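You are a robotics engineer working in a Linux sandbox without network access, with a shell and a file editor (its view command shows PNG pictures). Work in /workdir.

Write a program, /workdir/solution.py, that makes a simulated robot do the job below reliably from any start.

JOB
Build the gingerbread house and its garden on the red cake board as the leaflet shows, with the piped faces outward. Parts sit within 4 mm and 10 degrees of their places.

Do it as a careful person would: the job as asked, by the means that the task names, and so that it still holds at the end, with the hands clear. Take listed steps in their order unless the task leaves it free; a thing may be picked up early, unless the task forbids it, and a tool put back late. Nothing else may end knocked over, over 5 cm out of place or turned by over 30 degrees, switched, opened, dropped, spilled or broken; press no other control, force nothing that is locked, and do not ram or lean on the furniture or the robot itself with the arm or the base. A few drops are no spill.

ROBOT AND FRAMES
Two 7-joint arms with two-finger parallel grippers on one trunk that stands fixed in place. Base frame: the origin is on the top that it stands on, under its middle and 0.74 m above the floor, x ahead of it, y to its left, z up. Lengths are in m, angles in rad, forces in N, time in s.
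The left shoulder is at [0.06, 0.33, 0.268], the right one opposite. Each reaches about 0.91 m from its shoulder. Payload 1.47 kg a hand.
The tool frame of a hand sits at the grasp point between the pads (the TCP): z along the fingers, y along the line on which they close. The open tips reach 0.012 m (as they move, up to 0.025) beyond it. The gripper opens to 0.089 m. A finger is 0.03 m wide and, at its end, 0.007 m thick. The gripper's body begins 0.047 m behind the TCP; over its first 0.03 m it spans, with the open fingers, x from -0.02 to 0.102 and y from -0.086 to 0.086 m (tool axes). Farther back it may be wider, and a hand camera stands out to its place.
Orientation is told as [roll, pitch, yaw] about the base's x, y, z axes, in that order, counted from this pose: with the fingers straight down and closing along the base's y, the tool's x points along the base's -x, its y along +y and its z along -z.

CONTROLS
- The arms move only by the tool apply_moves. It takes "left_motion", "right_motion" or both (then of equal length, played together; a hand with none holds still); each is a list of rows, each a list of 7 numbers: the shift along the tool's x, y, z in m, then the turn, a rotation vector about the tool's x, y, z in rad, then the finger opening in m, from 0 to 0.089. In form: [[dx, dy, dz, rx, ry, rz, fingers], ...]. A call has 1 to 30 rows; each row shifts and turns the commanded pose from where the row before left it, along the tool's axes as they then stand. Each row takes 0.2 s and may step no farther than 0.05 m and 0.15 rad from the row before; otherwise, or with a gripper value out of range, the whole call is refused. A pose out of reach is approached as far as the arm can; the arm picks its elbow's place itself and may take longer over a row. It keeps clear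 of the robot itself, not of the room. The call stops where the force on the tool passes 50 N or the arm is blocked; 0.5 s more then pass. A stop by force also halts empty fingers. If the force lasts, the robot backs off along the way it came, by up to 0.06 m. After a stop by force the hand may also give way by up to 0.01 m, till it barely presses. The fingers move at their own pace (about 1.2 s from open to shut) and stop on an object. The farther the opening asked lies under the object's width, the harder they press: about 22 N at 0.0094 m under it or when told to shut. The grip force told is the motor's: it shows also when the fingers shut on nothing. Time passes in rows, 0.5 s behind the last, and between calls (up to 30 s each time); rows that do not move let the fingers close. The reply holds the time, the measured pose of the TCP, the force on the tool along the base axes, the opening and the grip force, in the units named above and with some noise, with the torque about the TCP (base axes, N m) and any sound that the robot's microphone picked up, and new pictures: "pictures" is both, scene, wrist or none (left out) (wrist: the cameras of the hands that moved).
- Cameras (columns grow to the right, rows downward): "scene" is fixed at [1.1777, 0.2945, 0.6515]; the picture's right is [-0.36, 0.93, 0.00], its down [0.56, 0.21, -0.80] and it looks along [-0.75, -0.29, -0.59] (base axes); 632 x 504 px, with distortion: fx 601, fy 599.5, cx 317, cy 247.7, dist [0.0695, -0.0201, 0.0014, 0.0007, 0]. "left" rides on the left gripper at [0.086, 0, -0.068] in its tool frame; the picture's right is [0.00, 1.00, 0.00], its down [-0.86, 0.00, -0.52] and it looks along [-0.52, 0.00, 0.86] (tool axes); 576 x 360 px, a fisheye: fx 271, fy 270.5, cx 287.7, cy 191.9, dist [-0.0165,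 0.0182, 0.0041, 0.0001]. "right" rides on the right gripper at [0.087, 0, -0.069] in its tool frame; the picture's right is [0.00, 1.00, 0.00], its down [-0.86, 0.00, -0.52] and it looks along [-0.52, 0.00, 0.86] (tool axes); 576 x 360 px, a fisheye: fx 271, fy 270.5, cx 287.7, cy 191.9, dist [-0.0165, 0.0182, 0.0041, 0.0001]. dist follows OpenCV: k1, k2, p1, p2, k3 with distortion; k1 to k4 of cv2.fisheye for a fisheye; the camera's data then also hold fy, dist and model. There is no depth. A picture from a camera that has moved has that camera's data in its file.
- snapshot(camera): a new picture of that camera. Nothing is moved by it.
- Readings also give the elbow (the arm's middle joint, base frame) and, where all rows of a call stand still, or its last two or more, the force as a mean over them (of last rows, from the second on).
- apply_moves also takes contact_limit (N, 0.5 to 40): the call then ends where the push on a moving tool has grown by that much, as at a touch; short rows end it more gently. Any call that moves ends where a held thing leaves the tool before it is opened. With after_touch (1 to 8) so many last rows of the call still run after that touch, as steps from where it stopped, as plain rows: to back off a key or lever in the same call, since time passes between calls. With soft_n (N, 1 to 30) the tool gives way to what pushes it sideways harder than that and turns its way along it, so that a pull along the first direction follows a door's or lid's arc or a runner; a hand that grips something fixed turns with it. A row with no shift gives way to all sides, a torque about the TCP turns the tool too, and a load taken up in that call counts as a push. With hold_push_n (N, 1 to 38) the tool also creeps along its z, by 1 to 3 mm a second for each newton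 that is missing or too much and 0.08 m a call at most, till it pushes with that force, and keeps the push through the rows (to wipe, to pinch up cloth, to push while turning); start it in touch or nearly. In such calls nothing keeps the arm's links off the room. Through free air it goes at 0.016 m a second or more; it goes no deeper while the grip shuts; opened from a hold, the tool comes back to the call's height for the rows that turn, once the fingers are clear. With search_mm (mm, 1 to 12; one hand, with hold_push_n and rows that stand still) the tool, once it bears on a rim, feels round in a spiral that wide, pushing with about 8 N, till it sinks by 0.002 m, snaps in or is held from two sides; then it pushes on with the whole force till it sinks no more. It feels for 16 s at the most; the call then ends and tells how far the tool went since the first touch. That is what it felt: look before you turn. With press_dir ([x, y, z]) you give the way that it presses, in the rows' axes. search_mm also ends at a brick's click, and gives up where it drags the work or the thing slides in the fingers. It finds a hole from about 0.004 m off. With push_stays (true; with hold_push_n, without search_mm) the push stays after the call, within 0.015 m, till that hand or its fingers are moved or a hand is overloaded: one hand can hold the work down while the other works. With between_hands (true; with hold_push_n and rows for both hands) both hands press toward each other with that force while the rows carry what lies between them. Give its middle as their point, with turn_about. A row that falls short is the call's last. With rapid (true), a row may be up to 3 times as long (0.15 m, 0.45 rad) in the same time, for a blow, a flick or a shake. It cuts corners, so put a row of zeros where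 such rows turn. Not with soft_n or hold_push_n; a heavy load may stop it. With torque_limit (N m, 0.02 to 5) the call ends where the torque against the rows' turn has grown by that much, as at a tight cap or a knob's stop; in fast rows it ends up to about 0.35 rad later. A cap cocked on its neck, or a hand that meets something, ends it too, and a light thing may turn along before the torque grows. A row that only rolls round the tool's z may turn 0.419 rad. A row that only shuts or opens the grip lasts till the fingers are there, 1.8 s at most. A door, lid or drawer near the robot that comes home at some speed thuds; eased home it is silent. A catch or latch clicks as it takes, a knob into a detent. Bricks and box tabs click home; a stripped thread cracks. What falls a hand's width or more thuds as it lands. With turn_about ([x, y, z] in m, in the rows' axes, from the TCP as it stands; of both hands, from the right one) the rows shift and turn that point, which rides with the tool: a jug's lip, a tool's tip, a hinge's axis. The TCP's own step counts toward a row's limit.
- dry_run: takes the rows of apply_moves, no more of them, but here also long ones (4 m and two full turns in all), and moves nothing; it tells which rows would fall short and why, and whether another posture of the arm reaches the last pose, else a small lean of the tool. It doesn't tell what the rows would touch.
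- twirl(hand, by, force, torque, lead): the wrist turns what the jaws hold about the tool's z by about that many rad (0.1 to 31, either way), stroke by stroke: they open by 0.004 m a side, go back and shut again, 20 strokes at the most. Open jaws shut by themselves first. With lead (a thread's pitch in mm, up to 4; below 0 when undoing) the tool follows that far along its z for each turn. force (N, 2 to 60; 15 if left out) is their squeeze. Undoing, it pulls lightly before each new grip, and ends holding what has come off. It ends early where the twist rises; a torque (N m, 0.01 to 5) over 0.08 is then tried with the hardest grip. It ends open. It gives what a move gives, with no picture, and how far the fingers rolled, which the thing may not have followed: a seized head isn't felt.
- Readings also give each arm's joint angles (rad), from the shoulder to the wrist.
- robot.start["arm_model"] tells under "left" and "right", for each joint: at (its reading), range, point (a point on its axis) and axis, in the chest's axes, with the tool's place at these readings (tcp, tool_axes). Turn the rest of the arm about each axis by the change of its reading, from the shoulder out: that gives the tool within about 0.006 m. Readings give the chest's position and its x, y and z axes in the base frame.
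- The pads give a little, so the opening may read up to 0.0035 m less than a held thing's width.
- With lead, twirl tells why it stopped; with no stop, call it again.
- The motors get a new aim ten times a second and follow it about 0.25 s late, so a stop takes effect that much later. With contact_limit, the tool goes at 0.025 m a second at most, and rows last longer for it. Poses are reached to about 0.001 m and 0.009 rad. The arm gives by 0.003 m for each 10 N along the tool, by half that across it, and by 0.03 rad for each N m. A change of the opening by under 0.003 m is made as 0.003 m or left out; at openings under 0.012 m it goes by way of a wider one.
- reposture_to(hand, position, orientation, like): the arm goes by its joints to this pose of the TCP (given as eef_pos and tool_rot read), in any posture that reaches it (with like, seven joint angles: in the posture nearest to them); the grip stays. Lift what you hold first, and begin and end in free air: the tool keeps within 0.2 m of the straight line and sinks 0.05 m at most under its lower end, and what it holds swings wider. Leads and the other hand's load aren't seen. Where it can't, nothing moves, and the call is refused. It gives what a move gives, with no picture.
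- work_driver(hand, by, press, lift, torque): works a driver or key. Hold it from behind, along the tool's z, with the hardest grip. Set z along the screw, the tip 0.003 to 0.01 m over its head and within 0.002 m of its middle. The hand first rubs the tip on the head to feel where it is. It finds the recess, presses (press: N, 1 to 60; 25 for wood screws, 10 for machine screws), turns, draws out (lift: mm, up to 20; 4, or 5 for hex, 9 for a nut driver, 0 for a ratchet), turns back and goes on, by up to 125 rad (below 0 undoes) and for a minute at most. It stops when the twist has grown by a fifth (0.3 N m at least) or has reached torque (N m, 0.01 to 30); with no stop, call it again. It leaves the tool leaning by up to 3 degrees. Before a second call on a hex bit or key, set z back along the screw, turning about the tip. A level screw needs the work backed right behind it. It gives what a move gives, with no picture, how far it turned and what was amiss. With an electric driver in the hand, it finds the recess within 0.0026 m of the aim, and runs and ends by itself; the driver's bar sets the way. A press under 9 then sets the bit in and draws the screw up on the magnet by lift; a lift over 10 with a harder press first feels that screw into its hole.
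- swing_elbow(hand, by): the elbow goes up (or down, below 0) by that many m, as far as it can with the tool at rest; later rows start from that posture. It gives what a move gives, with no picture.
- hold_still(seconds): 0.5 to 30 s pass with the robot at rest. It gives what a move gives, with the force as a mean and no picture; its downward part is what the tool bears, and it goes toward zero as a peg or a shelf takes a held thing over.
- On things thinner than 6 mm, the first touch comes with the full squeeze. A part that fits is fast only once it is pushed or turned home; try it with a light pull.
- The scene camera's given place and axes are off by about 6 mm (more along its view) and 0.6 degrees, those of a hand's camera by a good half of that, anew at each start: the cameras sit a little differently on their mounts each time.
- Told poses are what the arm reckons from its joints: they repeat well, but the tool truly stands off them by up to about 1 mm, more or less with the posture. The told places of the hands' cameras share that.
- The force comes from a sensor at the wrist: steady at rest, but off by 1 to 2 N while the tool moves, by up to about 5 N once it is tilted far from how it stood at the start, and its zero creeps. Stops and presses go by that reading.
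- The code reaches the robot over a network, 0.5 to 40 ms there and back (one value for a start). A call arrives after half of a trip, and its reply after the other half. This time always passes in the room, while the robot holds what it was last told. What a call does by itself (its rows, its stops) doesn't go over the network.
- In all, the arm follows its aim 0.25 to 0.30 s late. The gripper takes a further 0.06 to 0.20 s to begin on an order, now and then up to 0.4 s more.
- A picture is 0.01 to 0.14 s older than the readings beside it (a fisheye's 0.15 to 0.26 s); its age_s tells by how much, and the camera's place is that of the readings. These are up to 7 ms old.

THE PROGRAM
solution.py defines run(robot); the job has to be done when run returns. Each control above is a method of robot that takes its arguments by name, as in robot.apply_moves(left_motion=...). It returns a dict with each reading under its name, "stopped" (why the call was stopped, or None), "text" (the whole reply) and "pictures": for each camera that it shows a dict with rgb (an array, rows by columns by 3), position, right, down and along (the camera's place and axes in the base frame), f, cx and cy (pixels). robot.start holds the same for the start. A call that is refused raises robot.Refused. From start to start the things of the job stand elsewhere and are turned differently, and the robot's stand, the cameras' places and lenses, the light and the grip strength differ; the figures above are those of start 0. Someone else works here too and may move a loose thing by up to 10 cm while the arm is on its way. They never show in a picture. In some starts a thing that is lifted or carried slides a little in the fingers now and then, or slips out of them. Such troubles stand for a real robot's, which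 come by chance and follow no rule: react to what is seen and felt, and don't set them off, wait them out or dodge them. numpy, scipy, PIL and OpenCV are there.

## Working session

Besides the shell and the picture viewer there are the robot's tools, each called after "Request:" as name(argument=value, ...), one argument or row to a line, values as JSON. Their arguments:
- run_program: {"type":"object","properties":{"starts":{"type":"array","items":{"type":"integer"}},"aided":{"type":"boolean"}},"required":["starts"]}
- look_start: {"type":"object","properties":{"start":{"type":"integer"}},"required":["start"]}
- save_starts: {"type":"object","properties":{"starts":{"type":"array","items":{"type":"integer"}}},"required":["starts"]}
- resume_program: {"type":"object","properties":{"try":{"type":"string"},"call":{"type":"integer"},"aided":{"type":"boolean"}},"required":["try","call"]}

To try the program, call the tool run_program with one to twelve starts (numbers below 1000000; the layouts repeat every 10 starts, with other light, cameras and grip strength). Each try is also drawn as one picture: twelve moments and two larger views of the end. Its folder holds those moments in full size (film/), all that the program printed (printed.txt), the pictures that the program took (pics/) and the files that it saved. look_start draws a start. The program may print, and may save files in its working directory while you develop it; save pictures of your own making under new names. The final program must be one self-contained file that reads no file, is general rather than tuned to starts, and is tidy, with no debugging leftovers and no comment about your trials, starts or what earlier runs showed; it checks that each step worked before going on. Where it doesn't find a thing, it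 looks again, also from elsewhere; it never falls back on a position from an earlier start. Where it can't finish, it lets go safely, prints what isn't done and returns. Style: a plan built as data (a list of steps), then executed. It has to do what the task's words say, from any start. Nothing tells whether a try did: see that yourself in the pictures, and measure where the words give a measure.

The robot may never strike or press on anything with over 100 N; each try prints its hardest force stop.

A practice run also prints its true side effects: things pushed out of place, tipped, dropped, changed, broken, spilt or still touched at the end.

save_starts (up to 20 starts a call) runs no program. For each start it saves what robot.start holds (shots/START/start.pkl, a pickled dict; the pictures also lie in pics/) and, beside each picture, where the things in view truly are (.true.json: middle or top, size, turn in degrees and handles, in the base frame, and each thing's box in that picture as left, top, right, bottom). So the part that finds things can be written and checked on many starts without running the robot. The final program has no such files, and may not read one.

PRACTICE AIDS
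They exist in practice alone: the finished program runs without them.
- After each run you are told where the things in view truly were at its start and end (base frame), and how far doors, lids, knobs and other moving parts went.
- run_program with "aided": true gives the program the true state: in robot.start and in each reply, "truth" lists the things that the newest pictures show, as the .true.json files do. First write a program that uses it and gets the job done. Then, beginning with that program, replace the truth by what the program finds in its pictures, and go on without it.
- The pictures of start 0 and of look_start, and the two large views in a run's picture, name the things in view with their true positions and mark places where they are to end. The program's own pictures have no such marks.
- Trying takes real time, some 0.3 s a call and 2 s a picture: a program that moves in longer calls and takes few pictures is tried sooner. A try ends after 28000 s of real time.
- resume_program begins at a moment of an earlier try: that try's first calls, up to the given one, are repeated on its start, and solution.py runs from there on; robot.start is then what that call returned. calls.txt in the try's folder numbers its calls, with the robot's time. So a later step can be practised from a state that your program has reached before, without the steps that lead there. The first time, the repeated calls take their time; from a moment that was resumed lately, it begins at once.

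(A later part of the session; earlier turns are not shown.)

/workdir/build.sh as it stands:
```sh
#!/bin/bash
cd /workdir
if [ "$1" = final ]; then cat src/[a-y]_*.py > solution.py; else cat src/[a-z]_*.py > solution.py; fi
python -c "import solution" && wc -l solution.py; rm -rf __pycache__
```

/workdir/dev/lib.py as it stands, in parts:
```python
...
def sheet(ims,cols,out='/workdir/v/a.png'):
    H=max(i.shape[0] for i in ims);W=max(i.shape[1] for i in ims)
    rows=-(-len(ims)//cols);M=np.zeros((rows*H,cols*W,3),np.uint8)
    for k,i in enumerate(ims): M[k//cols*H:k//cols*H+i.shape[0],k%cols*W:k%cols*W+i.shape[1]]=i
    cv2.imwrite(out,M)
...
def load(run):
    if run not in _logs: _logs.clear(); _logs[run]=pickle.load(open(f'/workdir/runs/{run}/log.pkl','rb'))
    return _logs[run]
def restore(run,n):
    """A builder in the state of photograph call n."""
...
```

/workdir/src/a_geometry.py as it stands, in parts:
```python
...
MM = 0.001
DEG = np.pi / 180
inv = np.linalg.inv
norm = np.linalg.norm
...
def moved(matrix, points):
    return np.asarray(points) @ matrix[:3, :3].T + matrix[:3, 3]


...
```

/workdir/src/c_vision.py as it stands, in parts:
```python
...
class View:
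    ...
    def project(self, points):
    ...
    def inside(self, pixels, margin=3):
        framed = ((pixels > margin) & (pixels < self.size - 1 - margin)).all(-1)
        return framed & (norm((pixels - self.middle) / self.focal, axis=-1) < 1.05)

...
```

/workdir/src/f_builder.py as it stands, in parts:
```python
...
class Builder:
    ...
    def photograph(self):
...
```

Request:
run_program(
  starts=[65,74],
  aided=true,
)

```text
start 65: the program ran to its end; ended at 63 s after 46 calls; force stops 0; side effects: ginger house leaflet is still touched; tickets lever is still touched; picture: runs/029_start65/film.png
truly, at the start (base frame, m): red cake board middle [0.444, 0.07, 0.02], turned 43.0 degrees; gingerbread gable middle [0.201, -0.014, 0.058], turned 43.0 degrees; gingerbread gable middle [0.544, 0.307, 0.058], turned 43.0 degrees; gingerbread roof panel middle [0.245, -0.061, 0.043], turned 43.0 degrees; gingerbread roof panel middle [0.588, 0.26, 0.043], turned 43.0 degrees; gingerbread side panel middle [0.311, -0.088, 0.036], turned 43.0 degrees; gingerbread side panel middle [0.611, 0.192, 0.036], turned 43.0 degrees; chocolate door middle [0.168, -0.133, 0.033], turned 43.0 degrees; forked tree biscuit middle [0.238, -0.157, 0.043], turned 43.0 degrees; pointed tree biscuit middle [0.29, -0.197, 0.052], turned 43.0 degrees; gingerbread fence middle [0.359, -0.132, 0.026], turned 43.0 degrees; forked tree biscuit middle [0.684, 0.26, 0.043], turned 43.0 degrees; pointed tree biscuit middle [0.721, 0.206, 0.052], turned 43.0 degrees; gingerbread fence middle [0.651, 0.141, 0.026], turned 43.0 degrees; wafer roll middle [0.557, -0.05, 0.019], turned -47.0 degrees; yellow fruit drop middle [0.411, -0.173, 0.021], turned 43.0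 degrees
truly, at the end (base frame, m): red cake board middle [0.444, 0.07, 0.02], turned 43.0 degrees; gingerbread gable middle [0.201, -0.014, 0.058], turned 43.0 degrees; gingerbread gable middle [0.544, 0.307, 0.058], turned 43.0 degrees; gingerbread roof panel middle [0.245, -0.061, 0.043], turned 43.0 degrees; gingerbread roof panel middle [0.588, 0.26, 0.043], turned 43.0 degrees; gingerbread side panel middle [0.311, -0.088, 0.036], turned 43.0 degrees; gingerbread side panel middle [0.611, 0.192, 0.036], turned 43.0 degrees; chocolate door middle [0.168, -0.133, 0.033], turned 43.0 degrees; forked tree biscuit middle [0.238, -0.157, 0.043], turned 43.0 degrees; pointed tree biscuit middle [0.29, -0.197, 0.052], turned 43.0 degrees; gingerbread fence middle [0.359, -0.132, 0.026], turned 43.0 degrees; forked tree biscuit middle [0.684, 0.26, 0.043], turned 43.0 degrees; pointed tree biscuit middle [0.721, 0.206, 0.052], turned 43.0 degrees; gingerbread fence middle [0.651, 0.141, 0.026], turned 43.0 degrees; wafer roll middle [0.557, -0.05, 0.019], turned -47.0 degrees; yellow fruit drop middle [0.411, -0.173, 0.021], turned 43.0 degrees
real 69 cpu 2

start 74: the program ran to its end; ended at 64 s after 45 calls; force stops 0; side effects: ginger house leaflet is still touched; picture: runs/029_start74/film.png
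truly, at the start (base frame, m): red cake board middle [0.462, 0.085, 0.02], turned 45.0 degrees; gingerbread gable middle [0.222, -0.007, 0.058], turned 45.0 degrees; gingerbread gable middle [0.553, 0.326, 0.058], turned 45.0 degrees; gingerbread roof panel middle [0.268, -0.053, 0.043], turned 45.0 degrees; gingerbread roof panel middle [0.599, 0.28, 0.043], turned 45.0 degrees; gingerbread side panel middle [0.335, -0.077, 0.036], turned 45.0 degrees; gingerbread side panel middle [0.624, 0.213, 0.036], turned 45.0 degrees; chocolate door middle [0.193, -0.127, 0.033], turned 45.0 degrees; forked tree biscuit middle [0.264, -0.148, 0.043], turned 45.0 degrees; pointed tree biscuit middle [0.317, -0.187, 0.052], turned 45.0 degrees; gingerbread fence middle [0.384, -0.12, 0.026], turned 45.0 degrees; forked tree biscuit middle [0.695, 0.284, 0.043], turned 45.0 degrees; pointed tree biscuit middle [0.734, 0.231, 0.052], turned 45.0 degrees; gingerbread fence middle [0.667, 0.164, 0.026], turned 45.0 degrees; wafer roll middle [0.579, -0.031, 0.019], turned -45.0 degrees; yellow fruit drop middle [0.437, -0.159, 0.021], turned 45.0 degrees
truly, at the end (base frame, m): red cake board middle [0.462, 0.085, 0.02], turned 45.0 degrees; gingerbread gable middle [0.222, -0.007, 0.058], turned 45.0 degrees; gingerbread gable middle [0.553, 0.326, 0.058], turned 45.0 degrees; gingerbread roof panel middle [0.268, -0.053, 0.043], turned 45.0 degrees; gingerbread roof panel middle [0.599, 0.28, 0.043], turned 45.0 degrees; gingerbread side panel middle [0.335, -0.077, 0.036], turned 45.0 degrees; gingerbread side panel middle [0.624, 0.213, 0.036], turned 45.0 degrees; chocolate door middle [0.193, -0.127, 0.033], turned 45.0 degrees; forked tree biscuit middle [0.264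, -0.148, 0.043], turned 45.0 degrees; pointed tree biscuit middle [0.317, -0.187, 0.052], turned 45.0 degrees; gingerbread fence middle [0.384, -0.12, 0.026], turned 45.0 degrees; forked tree biscuit middle [0.695, 0.284, 0.043], turned 45.0 degrees; pointed tree biscuit middle [0.734, 0.231, 0.052], turned 45.0 degrees; gingerbread fence middle [0.667, 0.164, 0.026], turned 45.0 degrees; wafer roll middle [0.579, -0.031, 0.019], turned -45.0 degrees; yellow fruit drop middle [0.437, -0.159, 0.021], turned 45.0 degrees
real 66 cpu 2
```

```bash
cd /workdir; for r in 65 74; do Q=1 ./lr 029_start$r 1 99 | sed 's/\[[^]]*\] q/q/; s/F \[.*w 88.. 0..//; s/.the left upper arm leant on something, up to//' | awk '{printf "%s; ", $0}' | sed 's/ [^ ]* [^ ]* [^ ]* [^ ]*\]/]/g' | cut -c1-2200; echo; done
```

```text
1] | white:0.97/783 door:0.58/45; 2 l 30 q [0.4 0.4 -0.5]  ; 3 l 1 q [0.3 0.5 -0.5]  ; 4 repos l 0 q [-0.1 0.4 0.2]  ; 5 l 1 q [-0.1 0.4 0.2]  ; 6 repos l 0 q [0.3 0.5 -0.5]  ; 7 l 1 q [0.3 0.5 -0.5]  ; 8 repos l 0 q [-0.1 0.4 0.2]  ; 9 l 1 q [-0.1 0.4 0.2]  ; 10 repos l 0 q [0.3 0.5 -0.5]  ; 11 l 1 q [0.3 0.5 -0.5]  ; 12 repos l 0 q [-0.1 0.4 0.2]  ; 13 l 1 q [-0.1 0.4 0.2]  ; 14 repos l 0 q [0.3 0.5 -0.5]  ; 15 l 1 q [0.3 0.5 -0.5]  ; 16 repos l 0 q [-0.1 0.4 0.2]  ; 17 l 1 q [-0.1 0.4 0.2]  ; 18 repos l 0 q [0.3 0.5 -0.5]  ; 19 l 1 q [0.3 0.5 -0.5]  ; 20 repos l 0 q [-0.1 0.4 0.2]  ; 21 l 1 q [-0.1 0.4 0.2]  ; 22 repos l 0 q [0.3 0.5 -0.5]  ; 23 l 1 q [0.3 0.5 -0.5]  ; 24 repos l 0 q [-0.1 0.4 0.2]  ; 25 r 30 q [-0.6 -0.6 0.7]  ; 26 r 11 q [-0.3 -1.1 0.5]  ; 27 swing r 0 q [0.1 -1. 0.2]  {'right hand out of reach, approached as far as the arm can': 'row 1'}; 28 l 11 q [0.1 0.6 0.3]  ; 29 l 13 q [-0.1 0.7 0.6]  { 5 N': ''}; 30 l 1 q [-0.1 0.7 0.6]  ; 32 swing l 0 q [-0.2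 0.7 0.7]  { 6 N': ''}; 33 l 1 q [-0.2 0.7 0.7]  ; 34 l 1 q [-0.2 0.7 0.7]  ; 36 swing l 0 q [-0.2 0.8 0.7]  { 5 N': ''}; 37 l 1 q [-0.2 0.8 0.7]  ; 38 l 1 q [-0.2 0.8 0.7]  ; 40 swing l 0 q [-0.2 0.8 0.8]  { 6 N': ''}; 41 l 1 q [-0.2 0.8 0.8]  ; 42 l 1 q [-0.2 0.8 0.8]  ; 44 swing l 0 q [-0.3 0.8 0.8]  ; 45 l 1 q [-0.3 0.8 0.8]  ; 46 l 1 q [-0.3 0.8 0.8]  ; 

1] | white:0.95/866 door:0.80/44; 2 l 30 q [0.3 0.5 -0.6]  ; 3 l 1 q [0.3 0.6 -0.6]  ; 4 repos l 0 q [-0.2 0.5 0.1]  ; 5 l 1 q [-0.2 0.5 0.1]  ; 6 repos l 0 q [0.3 0.6 -0.5]  ; 7 l 1 q [0.3 0.6 -0.5]  ; 8 repos l 0 q [-0.2 0.5 0.2]  ; 9 l 1 q [-0.2 0.5 0.2]  ; 10 repos l 0 q [0.3 0.6 -0.5]  ; 11 l 1 q [0.3 0.6 -0.5]  ; 12 repos l 0 q [-0.2 0.5 0.1]  ; 13 l 1 q [-0.2 0.5 0.1]  ; 14 repos l 0 q [0.3 0.6 -0.5]  ; 15 l 1 q [0.3 0.6 -0.5]  ; 16 repos l 0 q [-0.2 0.5 0.1]  ; 17 l 1 q [-0.2 0.5 0.1]  ; 18 repos l 0 q [0.3 0.6 -0.5]  ; 19 l 1 q [0.3 0.6 -0.5]  ; 20 repos l 0 q [-0.2 0.5 0.1]  ; 21 l 1 q [-0.2 0.5 0.1]  ; 22 repos l 0 q [0.3 0.6 -0.5]  ; 23 l 1 q [0.3 0.6 -0.5]  ; 24 repos l 0 q [-0.2 0.5 0.1]  ; 25 r 30 q [1. -0.6 -0.6]  ; 26 r 11 q [0.8 -0.8 -0.3]  ; 27 l 11 q [0.1 0.7 0.3]  ; 28 l 13 q [-0.1 0.7 0.6]  { 5 N': ''}; 29 l 1 q [-0.1 0.7 0.6]  ; 31 swing l 0 q [-0.2 0.8 0.6]  { 6 N': ''}; 32 l 1 q [-0.2 0.8 0.6]  ; 33 l 1 q [-0.2 0.8 0.6]  ; 35 swing l 0 q [-0.2 0.8 0.7]  { 5 N': ''}; 36 l 1 q [-0.2 0.8 0.7]  ; 37 l 1 q [-0.2 0.8 0.7]  ; 39 swing l 0 q [-0.2 0.8 0.7]  { 5 N': ''}; 40 l 1 q [-0.2 0.8 0.7]  ; 41 l 1 q [-0.2 0.8 0.7]  ; 43 swing l 0 q [-0.3 0.8 0.8]  { 6 N': ''}; 44 l 1 q [-0.3 0.8 0.8]  ; 45 l 1 q [-0.3 0.8 0.8]  ; 
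```

```bash
cd /workdir; ./build.sh; cd dev; cat > leaf.py <<'E'
from lib import *
for run in sys.argv[1:]:
    s,log=load(run); ns=[n+1 for n,e in enumerate(log) if 'state' in e[1]]
    b=restore(run,ns[-1]); v=b.photograph()[2]
    g=lambda p:cv2.GaussianBlur(cv2.cvtColor(np.asarray(p['scene']['rgb']),cv2.COLOR_RGB2GRAY),(0,0),.7)
    g0=g(s['pictures']); P=np.array([(x,165+135*t,290*t) for x in range(-230,260,30) for t in np.arange(.15,.95,.1)])*MM
    px=v.project(moved(b.tray.pose,P)); ok=v.inside(px,10); P,px=P[ok],px[ok]
    J=np.stack([(v.project(moved(b.tray.pose,P+d))-px) for d in([MM,0,0],[0,MM,0],np.c_[-(P[:,1]-.25),P[:,0],0*P[:,0]]*DEG)],-1)
    last=np.zeros(3); out=run+' sh '+str((moved(inv(b.tray.pose),b.arms[0].shoulder)[:2]/MM).round()); prev=1
    for n in ns:
        q,st,err=cv2.calcOpticalFlowPyrLK(g0,g(log[n-1][2]['pictures']),px.astype(np.float32),None,winSize=(15,15),maxLevel=2)
        k=(st[:,0]>0)&(err[:,0]<np.maximum(5,np.percentile(err,20)))
        if k.sum()<8: continue
        A=J[k].reshape(-1,3); y=(q-px)[k].ravel(); w=np.ones(len(y))
        for _ in range(15): x=np.linalg.lstsq(A*w[:,None],y*w,rcond=None)[0]; w=1/np.sqrt(.02+(A@x-y)**2)
        if norm((x-last)*(1,1,4))>.8:
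            qs=min((e[2]['left_joint angles'][:3] for e in log[prev-1:n] if e[0]!='dry_run' and not isinstance(e[2],str)))
            out+=f'\n   {prev}-{n} {x.round(1)} q {np.round(qs,2)}'; last=x
        prev=n
    print(out,' min q1',min(e[2]['left_joint angles'][:3] for e in log if e[0]!='dry_run' and not isinstance(e[2],str)))
E
python3 leaf.py 029_start65 029_start74 028_start6{0,1,4,5} 028_start7{4,5,8} 025_start6{2,3,6,7} | head -90
```

```text
1502 solution.py
029_start65 sh [-99. 458.]
   1-31 [ 1.4 -8.1  0.9] q [-0.15  0.45  0.17]
   31-35 [  2.6 -10.6   1.3] q [-0.16  0.74  0.66]
   35-39 [  3.6 -12.    1.3] q [-0.19  0.75  0.7 ]
   39-43 [  3.9 -13.1   2.2] q [-0.23  0.78  0.77]  min q1 [-0.269, 0.806, 0.833]
029_start74 sh [-112.  463.]
   1-30 [-2.7 -4.1  1.6] q [-0.17  0.51  0.16]
   30-34 [ -0.3 -14.1  -1.1] q [-0.17  0.76  0.62]
   34-38 [  7.1 -10.5   1.4] q [-0.2   0.78  0.68]
   38-42 [  7.3 -12.6   1.8] q [-0.24  0.81  0.74]  min q1 [-0.279, 0.836, 0.812]
028_start60 sh [-119.  448.]
   1-30 [-0.5 -2.8  1. ] q [-0.28  0.51  0.3 ]
   34-40 [ -6.2 -76.3  21.7] q [-0.27  0.54  0.27]
   40-42 [ -5.6 -94.6  30.1] q [-0.27  0.54  0.27]
   42-46 [ -2.6 -37.2  10.8] q [-0.27  0.54  0.27]
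   46-51 [-0.5 -3.1  0.7] q [-0.27  0.54  0.27]
   61-63 [-0.4 -2.5  0.5] q [ 0.12 -0.28  0.34]
   65-70 [-0.5 -2.9  0.7] q [-0.05  0.51 -0.02]
   80-82 [-0.7 -3.2  0.9] q [-0.05  0.51 -0.02]
   85-91 [-0.5 -3.   0.8] q [-0.05  0.51 -0.02]
   132-136 [-0.3 -6.4  1.5] q [-0.49  0.44  0.64]
   178-211 [-1.6 -9.5  2.9] q [ 0.1   0.52 -0.22]
   211-213 [ -2.9 -12.7   4.2] q [ 0.1   0.52 -0.22]
   213-215 [-32.5 -30.3  -2.6] q [ 0.1   0.52 -0.22]
   215-220 [-0.4 -6.3  1.6] q [ 0.1   0.52 -0.22]
   359-365 [ 0.3 -3.9  0.6] q [ 0.15  0.53 -0.28]
   369-374 [-0.4 -6.3  1.7] q [ 0.15  0.53 -0.28]
   374-378 [-0.3 -7.   1.3] q [ 0.15  0.53 -0.28]
   378-384 [-0.3 -5.8  1.7] q [ 0.26  0.68 -0.01]
   386-388 [-0.3 -7.6  1.1] q [ 0.42  0.52 -0.  ]
   388-393 [-0.4 -6.3  1.6] q [ 0.13  0.52 -0.27]
   403-405 [ 1.7  4.4 -2.8] q [ 0.13  0.52 -0.27]
   405-407 [-0.5 -5.7  1.3] q [ 0.13  0.52 -0.27]
   407-412 [-0.4 -6.3  1.6] q [ 0.13  0.52 -0.27]
   412-416 [-1.  -5.8  1. ] q [ 0.13  0.52 -0.27]
   416-422 [-1.4 -6.   1.2] q [ 0.13  0.52 -0.27]
   422-424 [-0.5 -5.8  1.6] q [ 0.13  0.52 -0.27]
   451-458 [-0.1 -7.1  1.3] q [ 0.13  0.52 -0.27]
   458-465 [-0.4 -6.5  1.6] q [ 0.5   0.79 -0.27]  min q1 [-0.494, 0.438, 0.635]
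028_start61 sh [-51. 464.]
   1-30 [ 0.6 -9.3 -2.3] q [-0.14  0.38  0.22]
   30-34 [-0.7 -4.9  1. ] q [-0.13  0.38  0.22]
   46-51 [ 0.  -9.5 -2.4] q [-0.12  0.38  0.2 ]
   51-55 [ 0.2 -7.8 -2. ] q [-0.12  0.38  0.2 ]
   55-61 [-0.6 -4.9  1. ] q [-0.05  0.07  0.18]
   65-70 [  1.4 -16.8  -6.2] q [ 0.12  0.38 -0.08]
   70-74 [-0.7 -4.9  1. ] q [ 0.12  0.37 -0.08]
   74-80 [ -0.2 -13.   -3.5] q [ 0.12  0.37 -0.08]
   80-82 [ -0.1 -10.1  -2.6] q [ 0.12  0.37 -0.08]
   82-85 [-0.1 -7.1 -1.9] q [ 0.12  0.37 -0.08]
   85-91 [ 0.  -9.  -2.3] q [ 0.12  0.37 -0.08]
   91-95 [-0.8 -4.7  1.1] q [-0.    0.44  0.36]
   106-111 [-0.1 -9.  -2.3] q [-0.04  0.37  0.11]
   111-117 [-0.6 -5.   1. ] q [-0.04  0.37  0.11]
   133-138 [-0.1 -8.1 -2. ] q [-0.07  0.38  0.14]
   138-142 [ -1.6 -11.9   0.5] q [-0.27  0.31  0.51]
   142-148 [ -1.2 -11.    2.3] q [-0.29  0.38  0.53]
   164-170 [-0.9 -9.9  1.9] q [0.18 0.15 0.19]
   174-179 [  2.4 -22.6  -5.5] q [0.16 0.2  0.17]
   179-183 [ -0.3 -22.2  -5.6] q [ 0.16  0.38 -0.13]
   183-207 [  8.2 -43.2 -15. ] q [ 0.16  0.38 -0.13]
   207-209 [  3.6 -18.5  -4. ] q [ 0.16  0.38 -0.13]
   209-211 [  4.4 -20.8  -5.1] q [ 0.16  0.38 -0.13]
   211-217 [ -1.  -10.8   2.3] q [ 0.16  0.38 -0.13]
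   247-253 [ -1.1 -12.2   1.3] q [ 0.28  0.39 -0.28]
   253-257 [ -1.1 -10.8   2.3] q [ 0.28  0.39 -0.28]
   282-288 [  0.5 -18.7  -4.8] q [-0.05  0.37  0.11]
   288-295 [ -1.1 -10.9   2.2] q [-0.04  0.38  0.11]
   345-347 [-1.1 -9.4  1.9] q [ 0.47 -0.2  -0.04]
   347-352 [ -1.2 -10.7   2.3] q [ 0.26  0.39 -0.24]
   356-362 [ -0.1 -20.9  -5.8] q [ 0.26  0.39 -0.24]
   364-366 [ -0.9 -19.5  -5. ] q [ 0.26  0.39 -0.24]
   366-372 [ -1.1 -11.1   2.1] q [ 0.26  0.39 -0.24]
   372-376 [ -1.2 -10.9   2.3] q [ 0.26  0.39 -0.24]
   386-391 [  0.8 -21.1  -5.3] q [ 0.25  0.38 -0.23]
   391-395 [  0.4 -17.6  -3.8] q [ 0.25  0.38 -0.23]
   395-401 [  0.3 -21.6  -6. ] q [ 0.25  0.38 -0.23]
   401-403 [  0.7 -19.6  -4.8] q [ 0.25  0.38 -0.23]
   403-405 [  0.2 -22.3  -6.2] q [ 0.25  0.38 -0.23]
   405-410 [ -1.1 -10.9   2.2] q [ 0.25  0.38 -0.23]
   410-414 [  1.3 -18.3  -4.5] q [ 0.25  0.38 -0.23]
   414-420 [ -0.2 -20.7  -5.9] q [ 0.25  0.38 -0.23]
   420-422 [  0.6 -22.7  -5.7] q [ 0.25  0.38 -0.23]
   422-424 [  0.5 -19.5  -4.9] q [ 0.25  0.38 -0.23]
   424-430 [ -1.1 -10.8   2.3] q [ 0.25  0.38 -0.23]
   434-440 [  0.4 -20.   -5.1] q [ 0.25  0.38 -0.23]
   442-445 [  0.1 -21.2  -5.3] q [ 0.25  0.38 -0.23]
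   445-450 [  0.5 -19.   -4.8] q [ 0.25  0.38 -0.23]
   450-454 [ -1.1 -10.9   2.3] q [ 0.25  0.38 -0.23]
   466-472 [  4.2 -26.1 -10.2] q [-0.06  0.38  0.12]  min q1 [-0.288, 0.377, 0.529]Traceback (most recent call last):
  File "/workdir/dev/leaf.py", line 20, in <module>
    print(out,' min q1',min(e[2]['left_joint angles'][:3] for e in log if e[0]!='dry_run' and not isinstance(e[2],str)))
    ~~~~~^^^^^^^^^^^^^^^^^^^^^^^^^^^^^^^^^^^^^^^^^^^^^^^^^^^^^^^^^^^^^^^^^^^^^^^^^^^^^^^^^^^^^^^^^^^^^^^^^^^^^^^^^^^^^^^
BrokenPipeError: [Errno 32] Broken pipe
```

```bash
cd /workdir/dev; cat > leaf2.py <<'E'
from lib import *
ims=[]
for run in sys.argv[1:]:
    s,log=load(run); ns=[n+1 for n,e in enumerate(log) if 'state' in e[1]]
    b=restore(run,ns[-1]); v=b.photograph()[2]
    im=np.ascontiguousarray(np.asarray(s['pictures']['scene']['rgb'])[...,::-1])
    P=np.array([(-280,165,0),(300,165,0),(300,300,290),(-280,300,290)])*MM
    cv2.polylines(im,[v.project(moved(b.tray.pose,P)).astype(np.int32)],True,(255,0,0))
    for x in(-200,-100,0,100,200):
        for y,z in((165,0),(300,290)): cv2.circle(im,tuple(v.project(moved(b.tray.pose,np.array([x,y,z])*MM)).astype(int).tolist()),2,(0,0,255),-1)
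    cv2.putText(im,run,(5,495),0,.5,(0,255,255)); ims.append(im)
sheet(ims,3)
E
python3 leaf2.py 028_start6{0,1,4,5} 028_start7{4,8}
```

```text
(no output)
```

View /workdir/v/a.png

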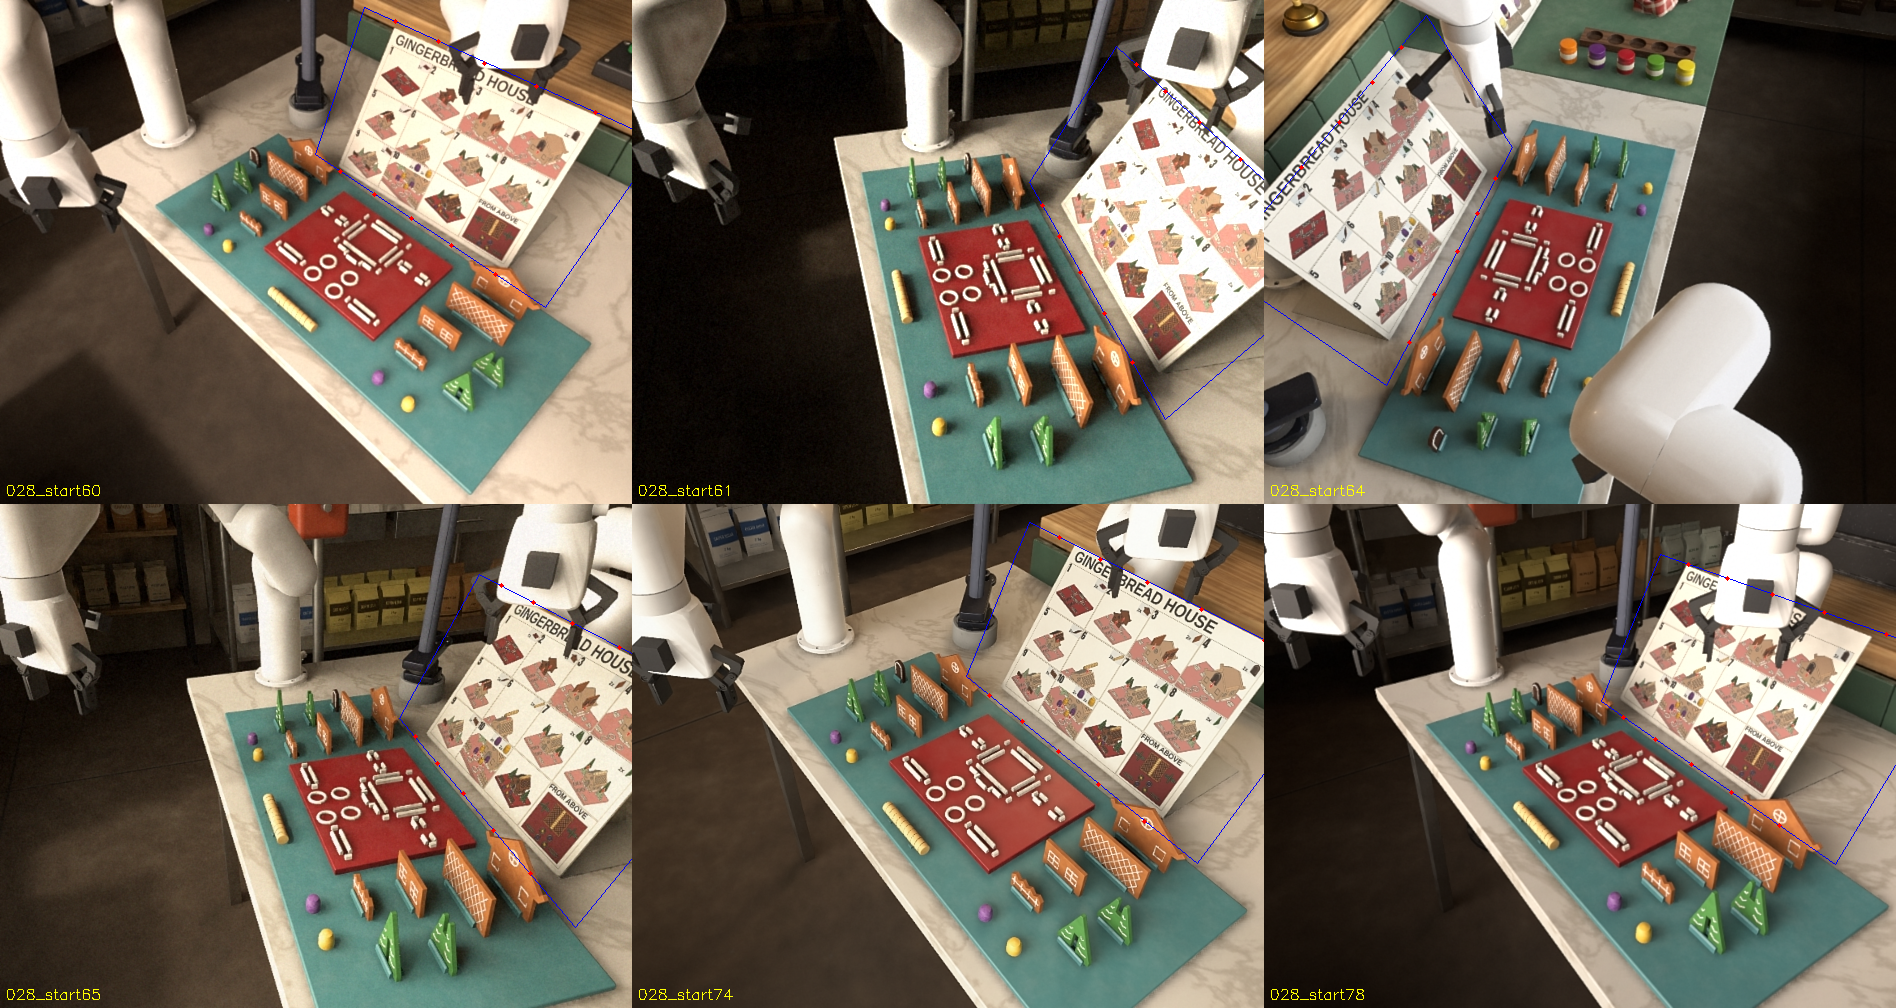

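```bash
cd /workdir && wc -l src/*.py && cat src/f_builder.py
```

```text
  169 src/a_geometry.py
  113 src/b_kit.py
  324 src/c_vision.py
  282 src/d_arms.py
  105 src/e_plan.py
  422 src/f_builder.py
   87 src/z_debug.py
 1502 total
# ---------------------------------------------------------------- building

@dataclass(eq=False)
class Move:
    """One way to bring a part to its goal."""
    arm: Arm
    grip: Grip
    pick: np.ndarray  # the tool in the part's frame
    goal: np.ndarray  # the part's pose in the place's frame


def clear_of(shape, tool, width):
    """The move back along the tool that takes the fingers well clear of a part; the tool is in the part's frame."""
    return shift(z=moved(inv(tool), shape.corners)[:, 2].min() / MM - fingertip(width) - 14)


class Builder:
    def __init__(self, robot):
        self.link = Link(robot)
        self.arms = [Arm(self.link, side) for side in ("left", "right")]
        self.scene_camera = Camera()
        self.board, self.guides = Body(BOARD, np.eye(4)), Body(GUIDES, np.eye(4))
        self.tray, self.racks = Body(TRAY, np.eye(4)), Body(RACKS, np.eye(4))
        self.room = [Body(TABLE, np.eye(4)), Body(LEAFLET, np.eye(4))]
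        self.parts = [Body(shape, shift(x, y, TRAY_TOP)) for shape, x, y, _ in PACKING]
        self.scene = [self.board, self.guides, self.tray, self.racks, *self.room, *self.parts]
        self.placed = {}  # step: part
        self.astray = set()  # parts that have to be looked for

    def other(self, arm):
        return self.arms[arm is self.arms[0]]

    def robot_bodies(self):
        return [body for arm in self.arms for body in (arm.hand, *arm.limbs)]

    # ------------------------------------------------------------ looking

    def photograph(self):
        rows = {f"{arm.side}_motion": arm.rows([arm.aim.pose]) for arm in self.arms}
        pictures = self.link.call("apply_moves", **rows, pictures="both")["pictures"]
        cameras = {arm.side: arm.camera for arm in self.arms} | {"scene": self.scene_camera}
        views = [View(pictures[name], camera, self.robot_bodies()) for name, camera in cameras.items()]
        for arm in self.arms:
            arm.error = np.eye(4)
            if arm.load:
                arm.load.pose = arm.tool @ arm.hold
        return views

    def look(self):
        """Takes pictures and follows the board in them, with all that stands on it."""
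        views, riders = self.photograph(), [self.board, self.guides, *self.placed.values()]
        heading = rotvec(self.board.pose)[2] / DEG
        for reaches in ((6, 3), (12, 6, 3, 3)):
            loose = Unknown(self.board.pose, (5, 5, 0), (0, 0, 2), riders)
            found = fit(views, [self.board, self.guides], self.scene, [loose], reaches)
            if agreement(found, self.guides)[0] > 0.6:
                return views
            motion = board_guess(views, heading + np.arange(-45, 46, 3)) @ inv(self.board.pose)
            for body in riders:
                body.pose = motion @ body.pose
        raise Hitch("the board is not to be seen")

    def measure(self, views, loose, reaches=(6, 4, 3)):
        """Fits the hands against the board, and with them the loose unknowns' parts. Returns the marks."""
        told = [view.told for view in views]
        unknowns = [Unknown(pose(position=arm.tool[:3, 3]), 0.4, 0.05, [arm.load] if arm.load else [], [view])
                    for arm, view in zip(self.arms, views)]
        unknowns.append(Unknown(self.board.pose, 0.3, 0, views=views[2:]))
        parts = [part for unknown in loose for part in unknown.bodies]
        found = fit(views, [self.board, self.guides, *parts], self.scene, unknowns + loose, reaches)
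        for arm, view, before in zip(self.arms, views, told):
            arm.error = view.told @ inv(before) @ arm.error
            if arm.load:
                arm.hold = inv(arm.tool) @ arm.load.pose
        return found

    def look_at(self, part):
        """Measures a part where it rests. Tells how well the pictures bear it out."""
        loose = Unknown(pose(position=part.centre), (3, 3, 0.3), (0.5, 0.5, 2), [part])
        return agreement(self.measure(self.look(), [loose]), part)[0]

    def look_in_hand(self, arm, in_doubt=False):
        """Measures how the part sits in the fingers. It may have slid down, or any way once it has met something."""
        views, part = self.look(), arm.load
        pads = arm.tool @ shift(z=15) @ turn("y", np.arctan2(-arm.tool[2, 0], -arm.tool[2, 2]) / DEG)
        best, _ = agreement(self.measure(views, [Unknown(pads, 0.15, 0.15, [part])]), part)
        for mm, degrees in [(0.3, 0.8)] + [(3, 5)] * in_doubt:
            loose = Unknown(pads, (mm, 0.1, 4), (0.1, degrees, 0.1), [part])
            share, count = agreement(fit(views, [part], self.scene, [loose], (16, 10, 6, 4, 3)), part)
            if share > 0.45 and (share - best) * count > 5 and (in_doubt or loose.total[2] > MM):
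                best, arm.hold = share, inv(arm.tool) @ part.pose
            part.pose = arm.tool @ arm.hold

    def find(self, part):
        """Looks for a part that is not where it was: from afar, from above the tray if need be, then close by."""
        tilts, last_seen = KINDS[part.shape].tilts, part.pose
        for spot in [None, part.centre, *moved(self.tray.pose, np.array(SEARCH_SPOTS) * MM)]:
            if spot is not None:
                self.hover(spot, 190)
            if locate(self.look(), part, tilts, self.scene) > 0.45:
                self.hover(part.centre, 125)
                if locate(self.look(), part, tilts, self.scene) > 0.55:
                    return True
            part.pose = last_seen
        return False

    def find_kit(self):
        """Finds the board with the scene camera. Tells whether the picture bears it out."""
        view = self.photograph()[2]
        motion = board_guess([view], range(0, 360, 3)) @ inv(self.board.pose)
        for body in self.scene:
            body.pose = motion @ body.pose
        return agreement(self.calibrate([view], (12, 6, 3)), self.guides)[0] > 0.6

    def survey(self):
        """Finds the kit, and how each camera sits on its mount."""
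        if not self.find_kit():
            for arm in self.arms:
                arm.follow(arm.sweep(*(at_least(0.35, tool) for tool in (arm.tool, ASIDE[arm.side]))))
            self.scene_camera = Camera()
            if not self.find_kit():
                raise Hitch("the board is not to be seen")
        views = []
        for arm in self.arms:
            self.travel(arm, self.board.pose @ shift(z=130) @ LOOKOUTS[arm.side])
            arm.unwind()
        for arm in self.arms:
            for x, y, heading in SURVEYS[arm.side]:
                self.travel(arm, self.board.pose @ shift(x, y, 135) @ downward(heading))
                views.append(View(arm.pause(pictures="wrist")["pictures"][arm.side], arm.camera, self.robot_bodies()))
            self.park(arm)
        self.calibrate(views + self.photograph(), (20, 12, 6, 3, 3))

    def calibrate(self, views, reaches):
        cameras = dict.fromkeys(view.camera for view in views)
        unknowns = [Unknown(self.board.pose, (20, 20, 0), (0, 0, 5), self.scene)]
        unknowns += [Unknown(None, 5, 0.6, camera=camera) for camera in cameras]
        unknowns += [Unknown(self.board.pose, 0.4, 0.02, views=[view for view in views if view.camera is camera])
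                     for camera in cameras]
        unknowns += [Unknown(view.pose, 0.1, 0.02, views=[view]) for view in views]
        return fit(views, [self.board, self.guides, *self.parts], self.scene, unknowns, reaches)

    # ------------------------------------------------------------ moving

    def strain(self, arm, tool):
        """The arm's own strain, and more as its upper arm sinks toward the leaflet's upper edge."""
        upper_arm = moved(inv(self.tray.pose), along_segment(*arm.skeleton(tool)[:2], 0.01)) / MM
        clearance = norm(upper_arm[:, 1:] - LEAFLET_TOP, axis=1).min() - ARM_RADIUS
        return arm.strain(tool) + (max(0, 16 - clearance) / 8) ** 2

    def route(self, arm, end):
        """Poses across to above the end, at the lowest height that is clear of everything."""
        others = [body for body in self.scene if body is not arm.load] + [self.other(arm).hand]
        openings = np.linspace(arm.width, arm.opening, 1 + int(abs(arm.width - arm.opening) + 18) // 20)

        def carried(tool):
            load = [Body(arm.load.shape, shift(z=-slid) @ tool @ arm.hold) for slid in (0, 10) if arm.load]
            return load + [Body(hand_shape(round(opening)), tool) for opening in openings]

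        for level in np.arange(min(arm.tool[2, 3], end[2, 3]), 0.4, 0.012):
            across = arm.sweep(at_least(level, arm.tool), at_least(level, end))
            if all(gap(body, others, 0.01) >= 0.01
                   for tool in [across[0]] + in_steps(across, 16, 10) for body in carried(tool)):
                return across
        raise Hitch("no free way for the hand")

    def cross(self, arm, end):
        """Goes over everything to above the end. Tells how many mm are left to go down."""
        across = self.route(arm, end)
        if not arm.follow(across, 20 if arm.load else 35):
            raise Hitch("the hand was held up on its way")
        arm.raise_elbow()
        return apart(across[-1], end)[0]

    def travel(self, arm, end):
        if self.cross(arm, end) > 0.5 and not arm.feel([end]):
            raise Hitch("the hand met something on its way down")

    def approach(self, arm, target):
        """Travels to the pose that target() gives, with a look at the board before going down."""
        for _ in range(3):
            end = target()
            if self.cross(arm, end) > 15:
                self.look()
            if apart(end, target())[0] < 4:
                break
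        if not arm.feel([target()]):
            raise Hitch("the hand met something on its way down")

    def berths(self, arm, *busy):
        """Where an arm may wait: first its lookout, unless the other one needs that room to get to these poses."""
        other = self.other(arm)
        taken = np.vstack([other.outline(tool) for tool in (other.tool, *busy)])
        return sorted([self.tray.pose @ LOOKOUTS[arm.side], ASIDE[arm.side]],
                      key=lambda tool: cdist(arm.outline(tool), taken).min() < 0.18)

    def park(self, arm, berth=None):
        berth = self.berths(arm)[0] if berth is None else berth
        if apart(arm.tool, berth)[0] > 10:
            arm.opening = WIDEST
            self.travel(arm, berth)
            arm.unwind()

    def make_room(self, arm, *tools):
        self.park(self.other(arm), self.berths(self.other(arm), *tools)[0])

    def hover(self, point, height):
        """Brings the camera of the handier arm to look at a point from that height, as far as it gets there."""
        options = [(arm, shift(*point[:2] / MM, height) @ downward(arm.bearing(pose(position=point)) / DEG, lean))
                   for arm in self.arms for lean in (0, 20, 40)]
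        arm, tool = min(options, key=lambda option: self.strain(*option))
        if self.strain(arm, tool) > 2:
            return
        while gap(Body(hand_shape(WIDEST), tool), self.scene, 0.03) < 0.03:
            tool = shift(z=10) @ tool
        arm.opening = WIDEST
        with suppress(Hitch):
            self.make_room(arm, tool)
            self.travel(arm, tool)

    # ------------------------------------------------------------ one step

    def effort(self, arm, tool, opening, part):
        """What it costs to have the hand there; infinite where it does not fit."""
        strain, others = self.strain(arm, tool), [body for body in self.scene if body is not part]
        if strain > 2:
            return np.inf
        room = min(gap(Body(hand_shape(round(opening)), tool @ shift(z=-back)), others, 0.004) for back in (0, 15))
        return strain + (0.004 - room) * 100 if room > 0.0003 else np.inf

    def choose(self, part, step):
        kind, place, options = KINDS[part.shape], self.board.pose @ step.place, []
        for arm, grip in product(self.arms, step.grips or kind.grips):
            picks = [(self.effort(arm, part.pose @ s @ grip.tool, grip.width + 14, part), s) for s in kind.symmetries]
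            if min(cost for cost, _ in picks) == np.inf:
                continue
            puts = [(self.effort(arm, place @ step.entry[-1] @ s @ grip.tool, grip.width + 6, part), s)
                    for s in kind.symmetries]
            for (pick_cost, first), (put_cost, last) in product(picks, puts):
                turning = apart(part.pose @ first, place @ last)[1] / 1000
                distance = norm(part.centre - (self.tray.pose @ LOOKOUTS[arm.side])[:3, 3])
                options.append((pick_cost + put_cost + grip.cost + turning + distance / 10,
                                Move(arm, grip, first @ grip.tool, last @ inv(first))))
        moves = [move for cost, move in sorted(options, key=lambda option: option[0])[:8] if cost < np.inf]
        for choice, move in product((0, 1), moves):
            pick, put = part.pose @ move.pick, place @ step.entry[-1] @ move.goal @ move.pick
            arm, (lifted, above) = move.arm, (at_least(put[2, 3] + 0.08, tool) for tool in (pick, put))
            self.park(self.other(arm), self.berths(self.other(arm), lifted, pick, put)[choice])
            if arm.reaches(arm.sweep(arm.told, lifted, pick, lifted, above, put)):
                return move
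        raise Hitch("no hand can bring the part to its place")

    def pick(self, part, move):
        arm, above = move.arm, move.pick @ clear_of(part.shape, move.pick, move.grip.width)
        arm.opening = move.grip.width + 14
        self.approach(arm, lambda: part.pose @ above)
        if self.look_at(part) < 0.5:
            raise Hitch("the part is not where it was")
        if not arm.feel([part.pose @ above, part.pose @ move.pick]):
            raise Hitch("the fingers met something")
        kind = KINDS[part.shape]
        if kind.pinch:
            arm.pinch(move.grip.width, kind.squeeze, kind.pinch)
        else:
            arm.grasp(move.grip.width, kind.squeeze)
        if not arm.grips() or abs(arm.width - move.grip.width) > 4:
            raise Hitch("the fingers did not close on the part")
        hold = inv(arm.tool) @ part.pose
        hold[1, 3] = inv(move.pick)[1, 3]
        arm.load, arm.hold, arm.origin = part, hold, arm.tool
        if not arm.follow([shift(z=14) @ arm.tool], 5):
            raise Hitch("the part did not come along")

    def lower(self, arm, path):
        """Feels along the path; where the part meets a sloping edge, it follows the sideways push.
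        Tells whether the part got in between its guides, and whether it met any on the way."""
        steps, unloaded = in_steps(path, 1, 2), arm.reading("contact_force")
        ahead = path
        for touches in range(5):
            arm.feel(ahead, 3, 4)
            if not arm.grips():
                raise Hitch("the part left the fingers")
            if apart(arm.tool, steps[-1])[0] < 1.8:
                break
            steps = still_ahead(steps, arm.tool, 2)
            arm.follow([steps[0]] * 3)
            push = arm.reading("contact_force") - unloaded
            if push[2] > 8 or push[2] > 3 and norm(push[:2]) < 0.25 * push[2]:
                break
            nudge = shift(*unit(push[:2]) * min(0.7, 0.4 * norm(push[:2])))
            steps = [nudge @ step for step in steps]
            ahead = steps[:-1:2] + steps[-1:]
        return apart(arm.tool, steps[-1])[0] < 4, touches > 0

    def put(self, step, move):
        arm, part = move.arm, move.arm.load

        def path():
            return [self.board.pose @ step.place @ offset @ move.goal @ inv(arm.hold) for offset in step.entry]

        for attempt in range(4):
            if apart(arm.tool, path()[0])[0] > 15:
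                self.approach(arm, lambda: path()[0])
                self.make_room(arm, path()[-1])
            self.look_in_hand(arm, in_doubt=attempt > 0)
            entry = path()
            if apart(arm.tool, entry[0])[0] > 15:
                continue
            seated, touched = self.lower(arm, entry)
            if touched or KINDS[part.shape].pinch:  # a lightly held part may ride up in the fingers unfelt
                self.look_in_hand(arm, in_doubt=True)
            else:
                self.look()
            if seated and apart(entry[-1], path()[-1])[0] < 3:
                self.release(arm)
                part.pose = self.board.pose @ step.place @ move.goal
                return
            arm.follow([at_least(entry[0][2, 3], arm.tool)], 5)
        raise Hitch("the part does not go in")

    def release(self, arm):
        part, width = arm.load, arm.width
        arm.set_fingers(width + 6.5)
        arm.load = None
        arm.follow([arm.tool @ clear_of(part.shape, inv(arm.hold), width)], 6)

    def put_back(self, arm):
        arm.raise_elbow()
        self.travel(arm, shift(z=30) @ arm.origin)
        self.lower(arm, [arm.tool, arm.origin])
        self.release(arm)

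    def set_down(self, arm):
        arm.feel([pose(position=(0, 0, -arm.load.points[:, 2].min())) @ arm.tool])
        self.release(arm)

    def withdraw(self, arm):
        """Gets empty fingers out from among the things."""
        arm.load = None
        arm.set_fingers(max(arm.width, arm.opening) + 8)
        arm.follow([arm.tool @ shift(z=-40)], 6)

    def in_place(self, part, step):
        middle = pose(position=part.shape.centre)
        home = self.board.pose @ step.place @ middle
        return any((apart(part.pose @ symmetry @ middle, home) < (3.8, 10)).all()
                   for symmetry in KINDS[part.shape].symmetries)

    def inspect(self):
        """Measures all that is built. A part that is not at its place no longer counts as placed."""
        views = self.look()
        homes = {part: part.pose for part in self.placed.values()}
        found = self.measure(views, [Unknown(pose(position=part.centre), 0.15, 0.2, [part]) for part in homes], (3, 3))
        at_home = {part: agreement(found, part)[0] for part in homes}
        found = self.measure(views, [Unknown(pose(position=part.centre), 1.5, 3, [part]) for part in homes], (4, 3, 3))
        for step, part in list(self.placed.items()):
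            share, count = agreement(found, part)
            _V.append((step, share, count, _off(self, step)))
            gone = (0.6 - share) * count > 20
            if gone or (share - at_home[part]) * count > 15 and not self.in_place(part, step):
                del self.placed[step]
                self.astray.add(part)
            else:
                part.pose = homes[part]

    def carry_out(self, step):
        for part in list(self.astray):
            if self.find(part) or part.shape is not step.shape:
                self.astray.remove(part)
            else:
                raise Hitch("the part is nowhere to be seen")
        free = [part for part in self.parts if part.shape is step.shape and part not in self.placed.values()]
        part = min(free, key=lambda body: round(norm(body.centre - (self.board.pose @ step.place)[:3, 3]), 2))
        if self.in_place(part, step):
            self.placed[step] = part
            return
        move = self.choose(part, step)
        self.astray.add(part)
        self.pick(part, move)
        self.put(step, move)
        self.astray.remove(part)
        self.placed[step] = part
        self.park(move.arm)
        self.park(self.other(move.arm))
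        self.inspect()

    def clear_hands(self):
        """Leaves both hands empty and away from the work, whatever they were at."""
        for arm in sorted(self.arms, key=lambda arm: arm.tool[2, 3]):
            for way_out in (self.put_back, self.set_down):
                with suppress(Hitch):
                    if arm.load and arm.grips():
                        way_out(arm)
            with suppress(Hitch):
                self.withdraw(arm)
                self.park(arm)

    def build(self, plan):
        """Takes the steps in their order. Before each, and at the end, it mends what has come undone."""
        tries = dict.fromkeys(plan, TRIES)
        for step in plan + plan[-1:]:
            for due in plan[:plan.index(step) + 1]:
                while due not in self.placed and tries[due]:
                    tries[due] -= 1
                    try:
                        self.carry_out(due)
                    except Hitch as hitch:
                        print(f"{due.name}: {hitch}")
                        self.clear_hands()
            if step not in self.placed:
                return


def run(robot):
    builder = Builder(robot)
    try:
        builder.survey()
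        builder.build(PLAN)
    except Hitch as hitch:
        print(hitch)
    undone = [step.name for step in PLAN if step not in builder.placed]
    print("Not done: " + ", ".join(undone) if undone else "The house and its garden are built.")
```

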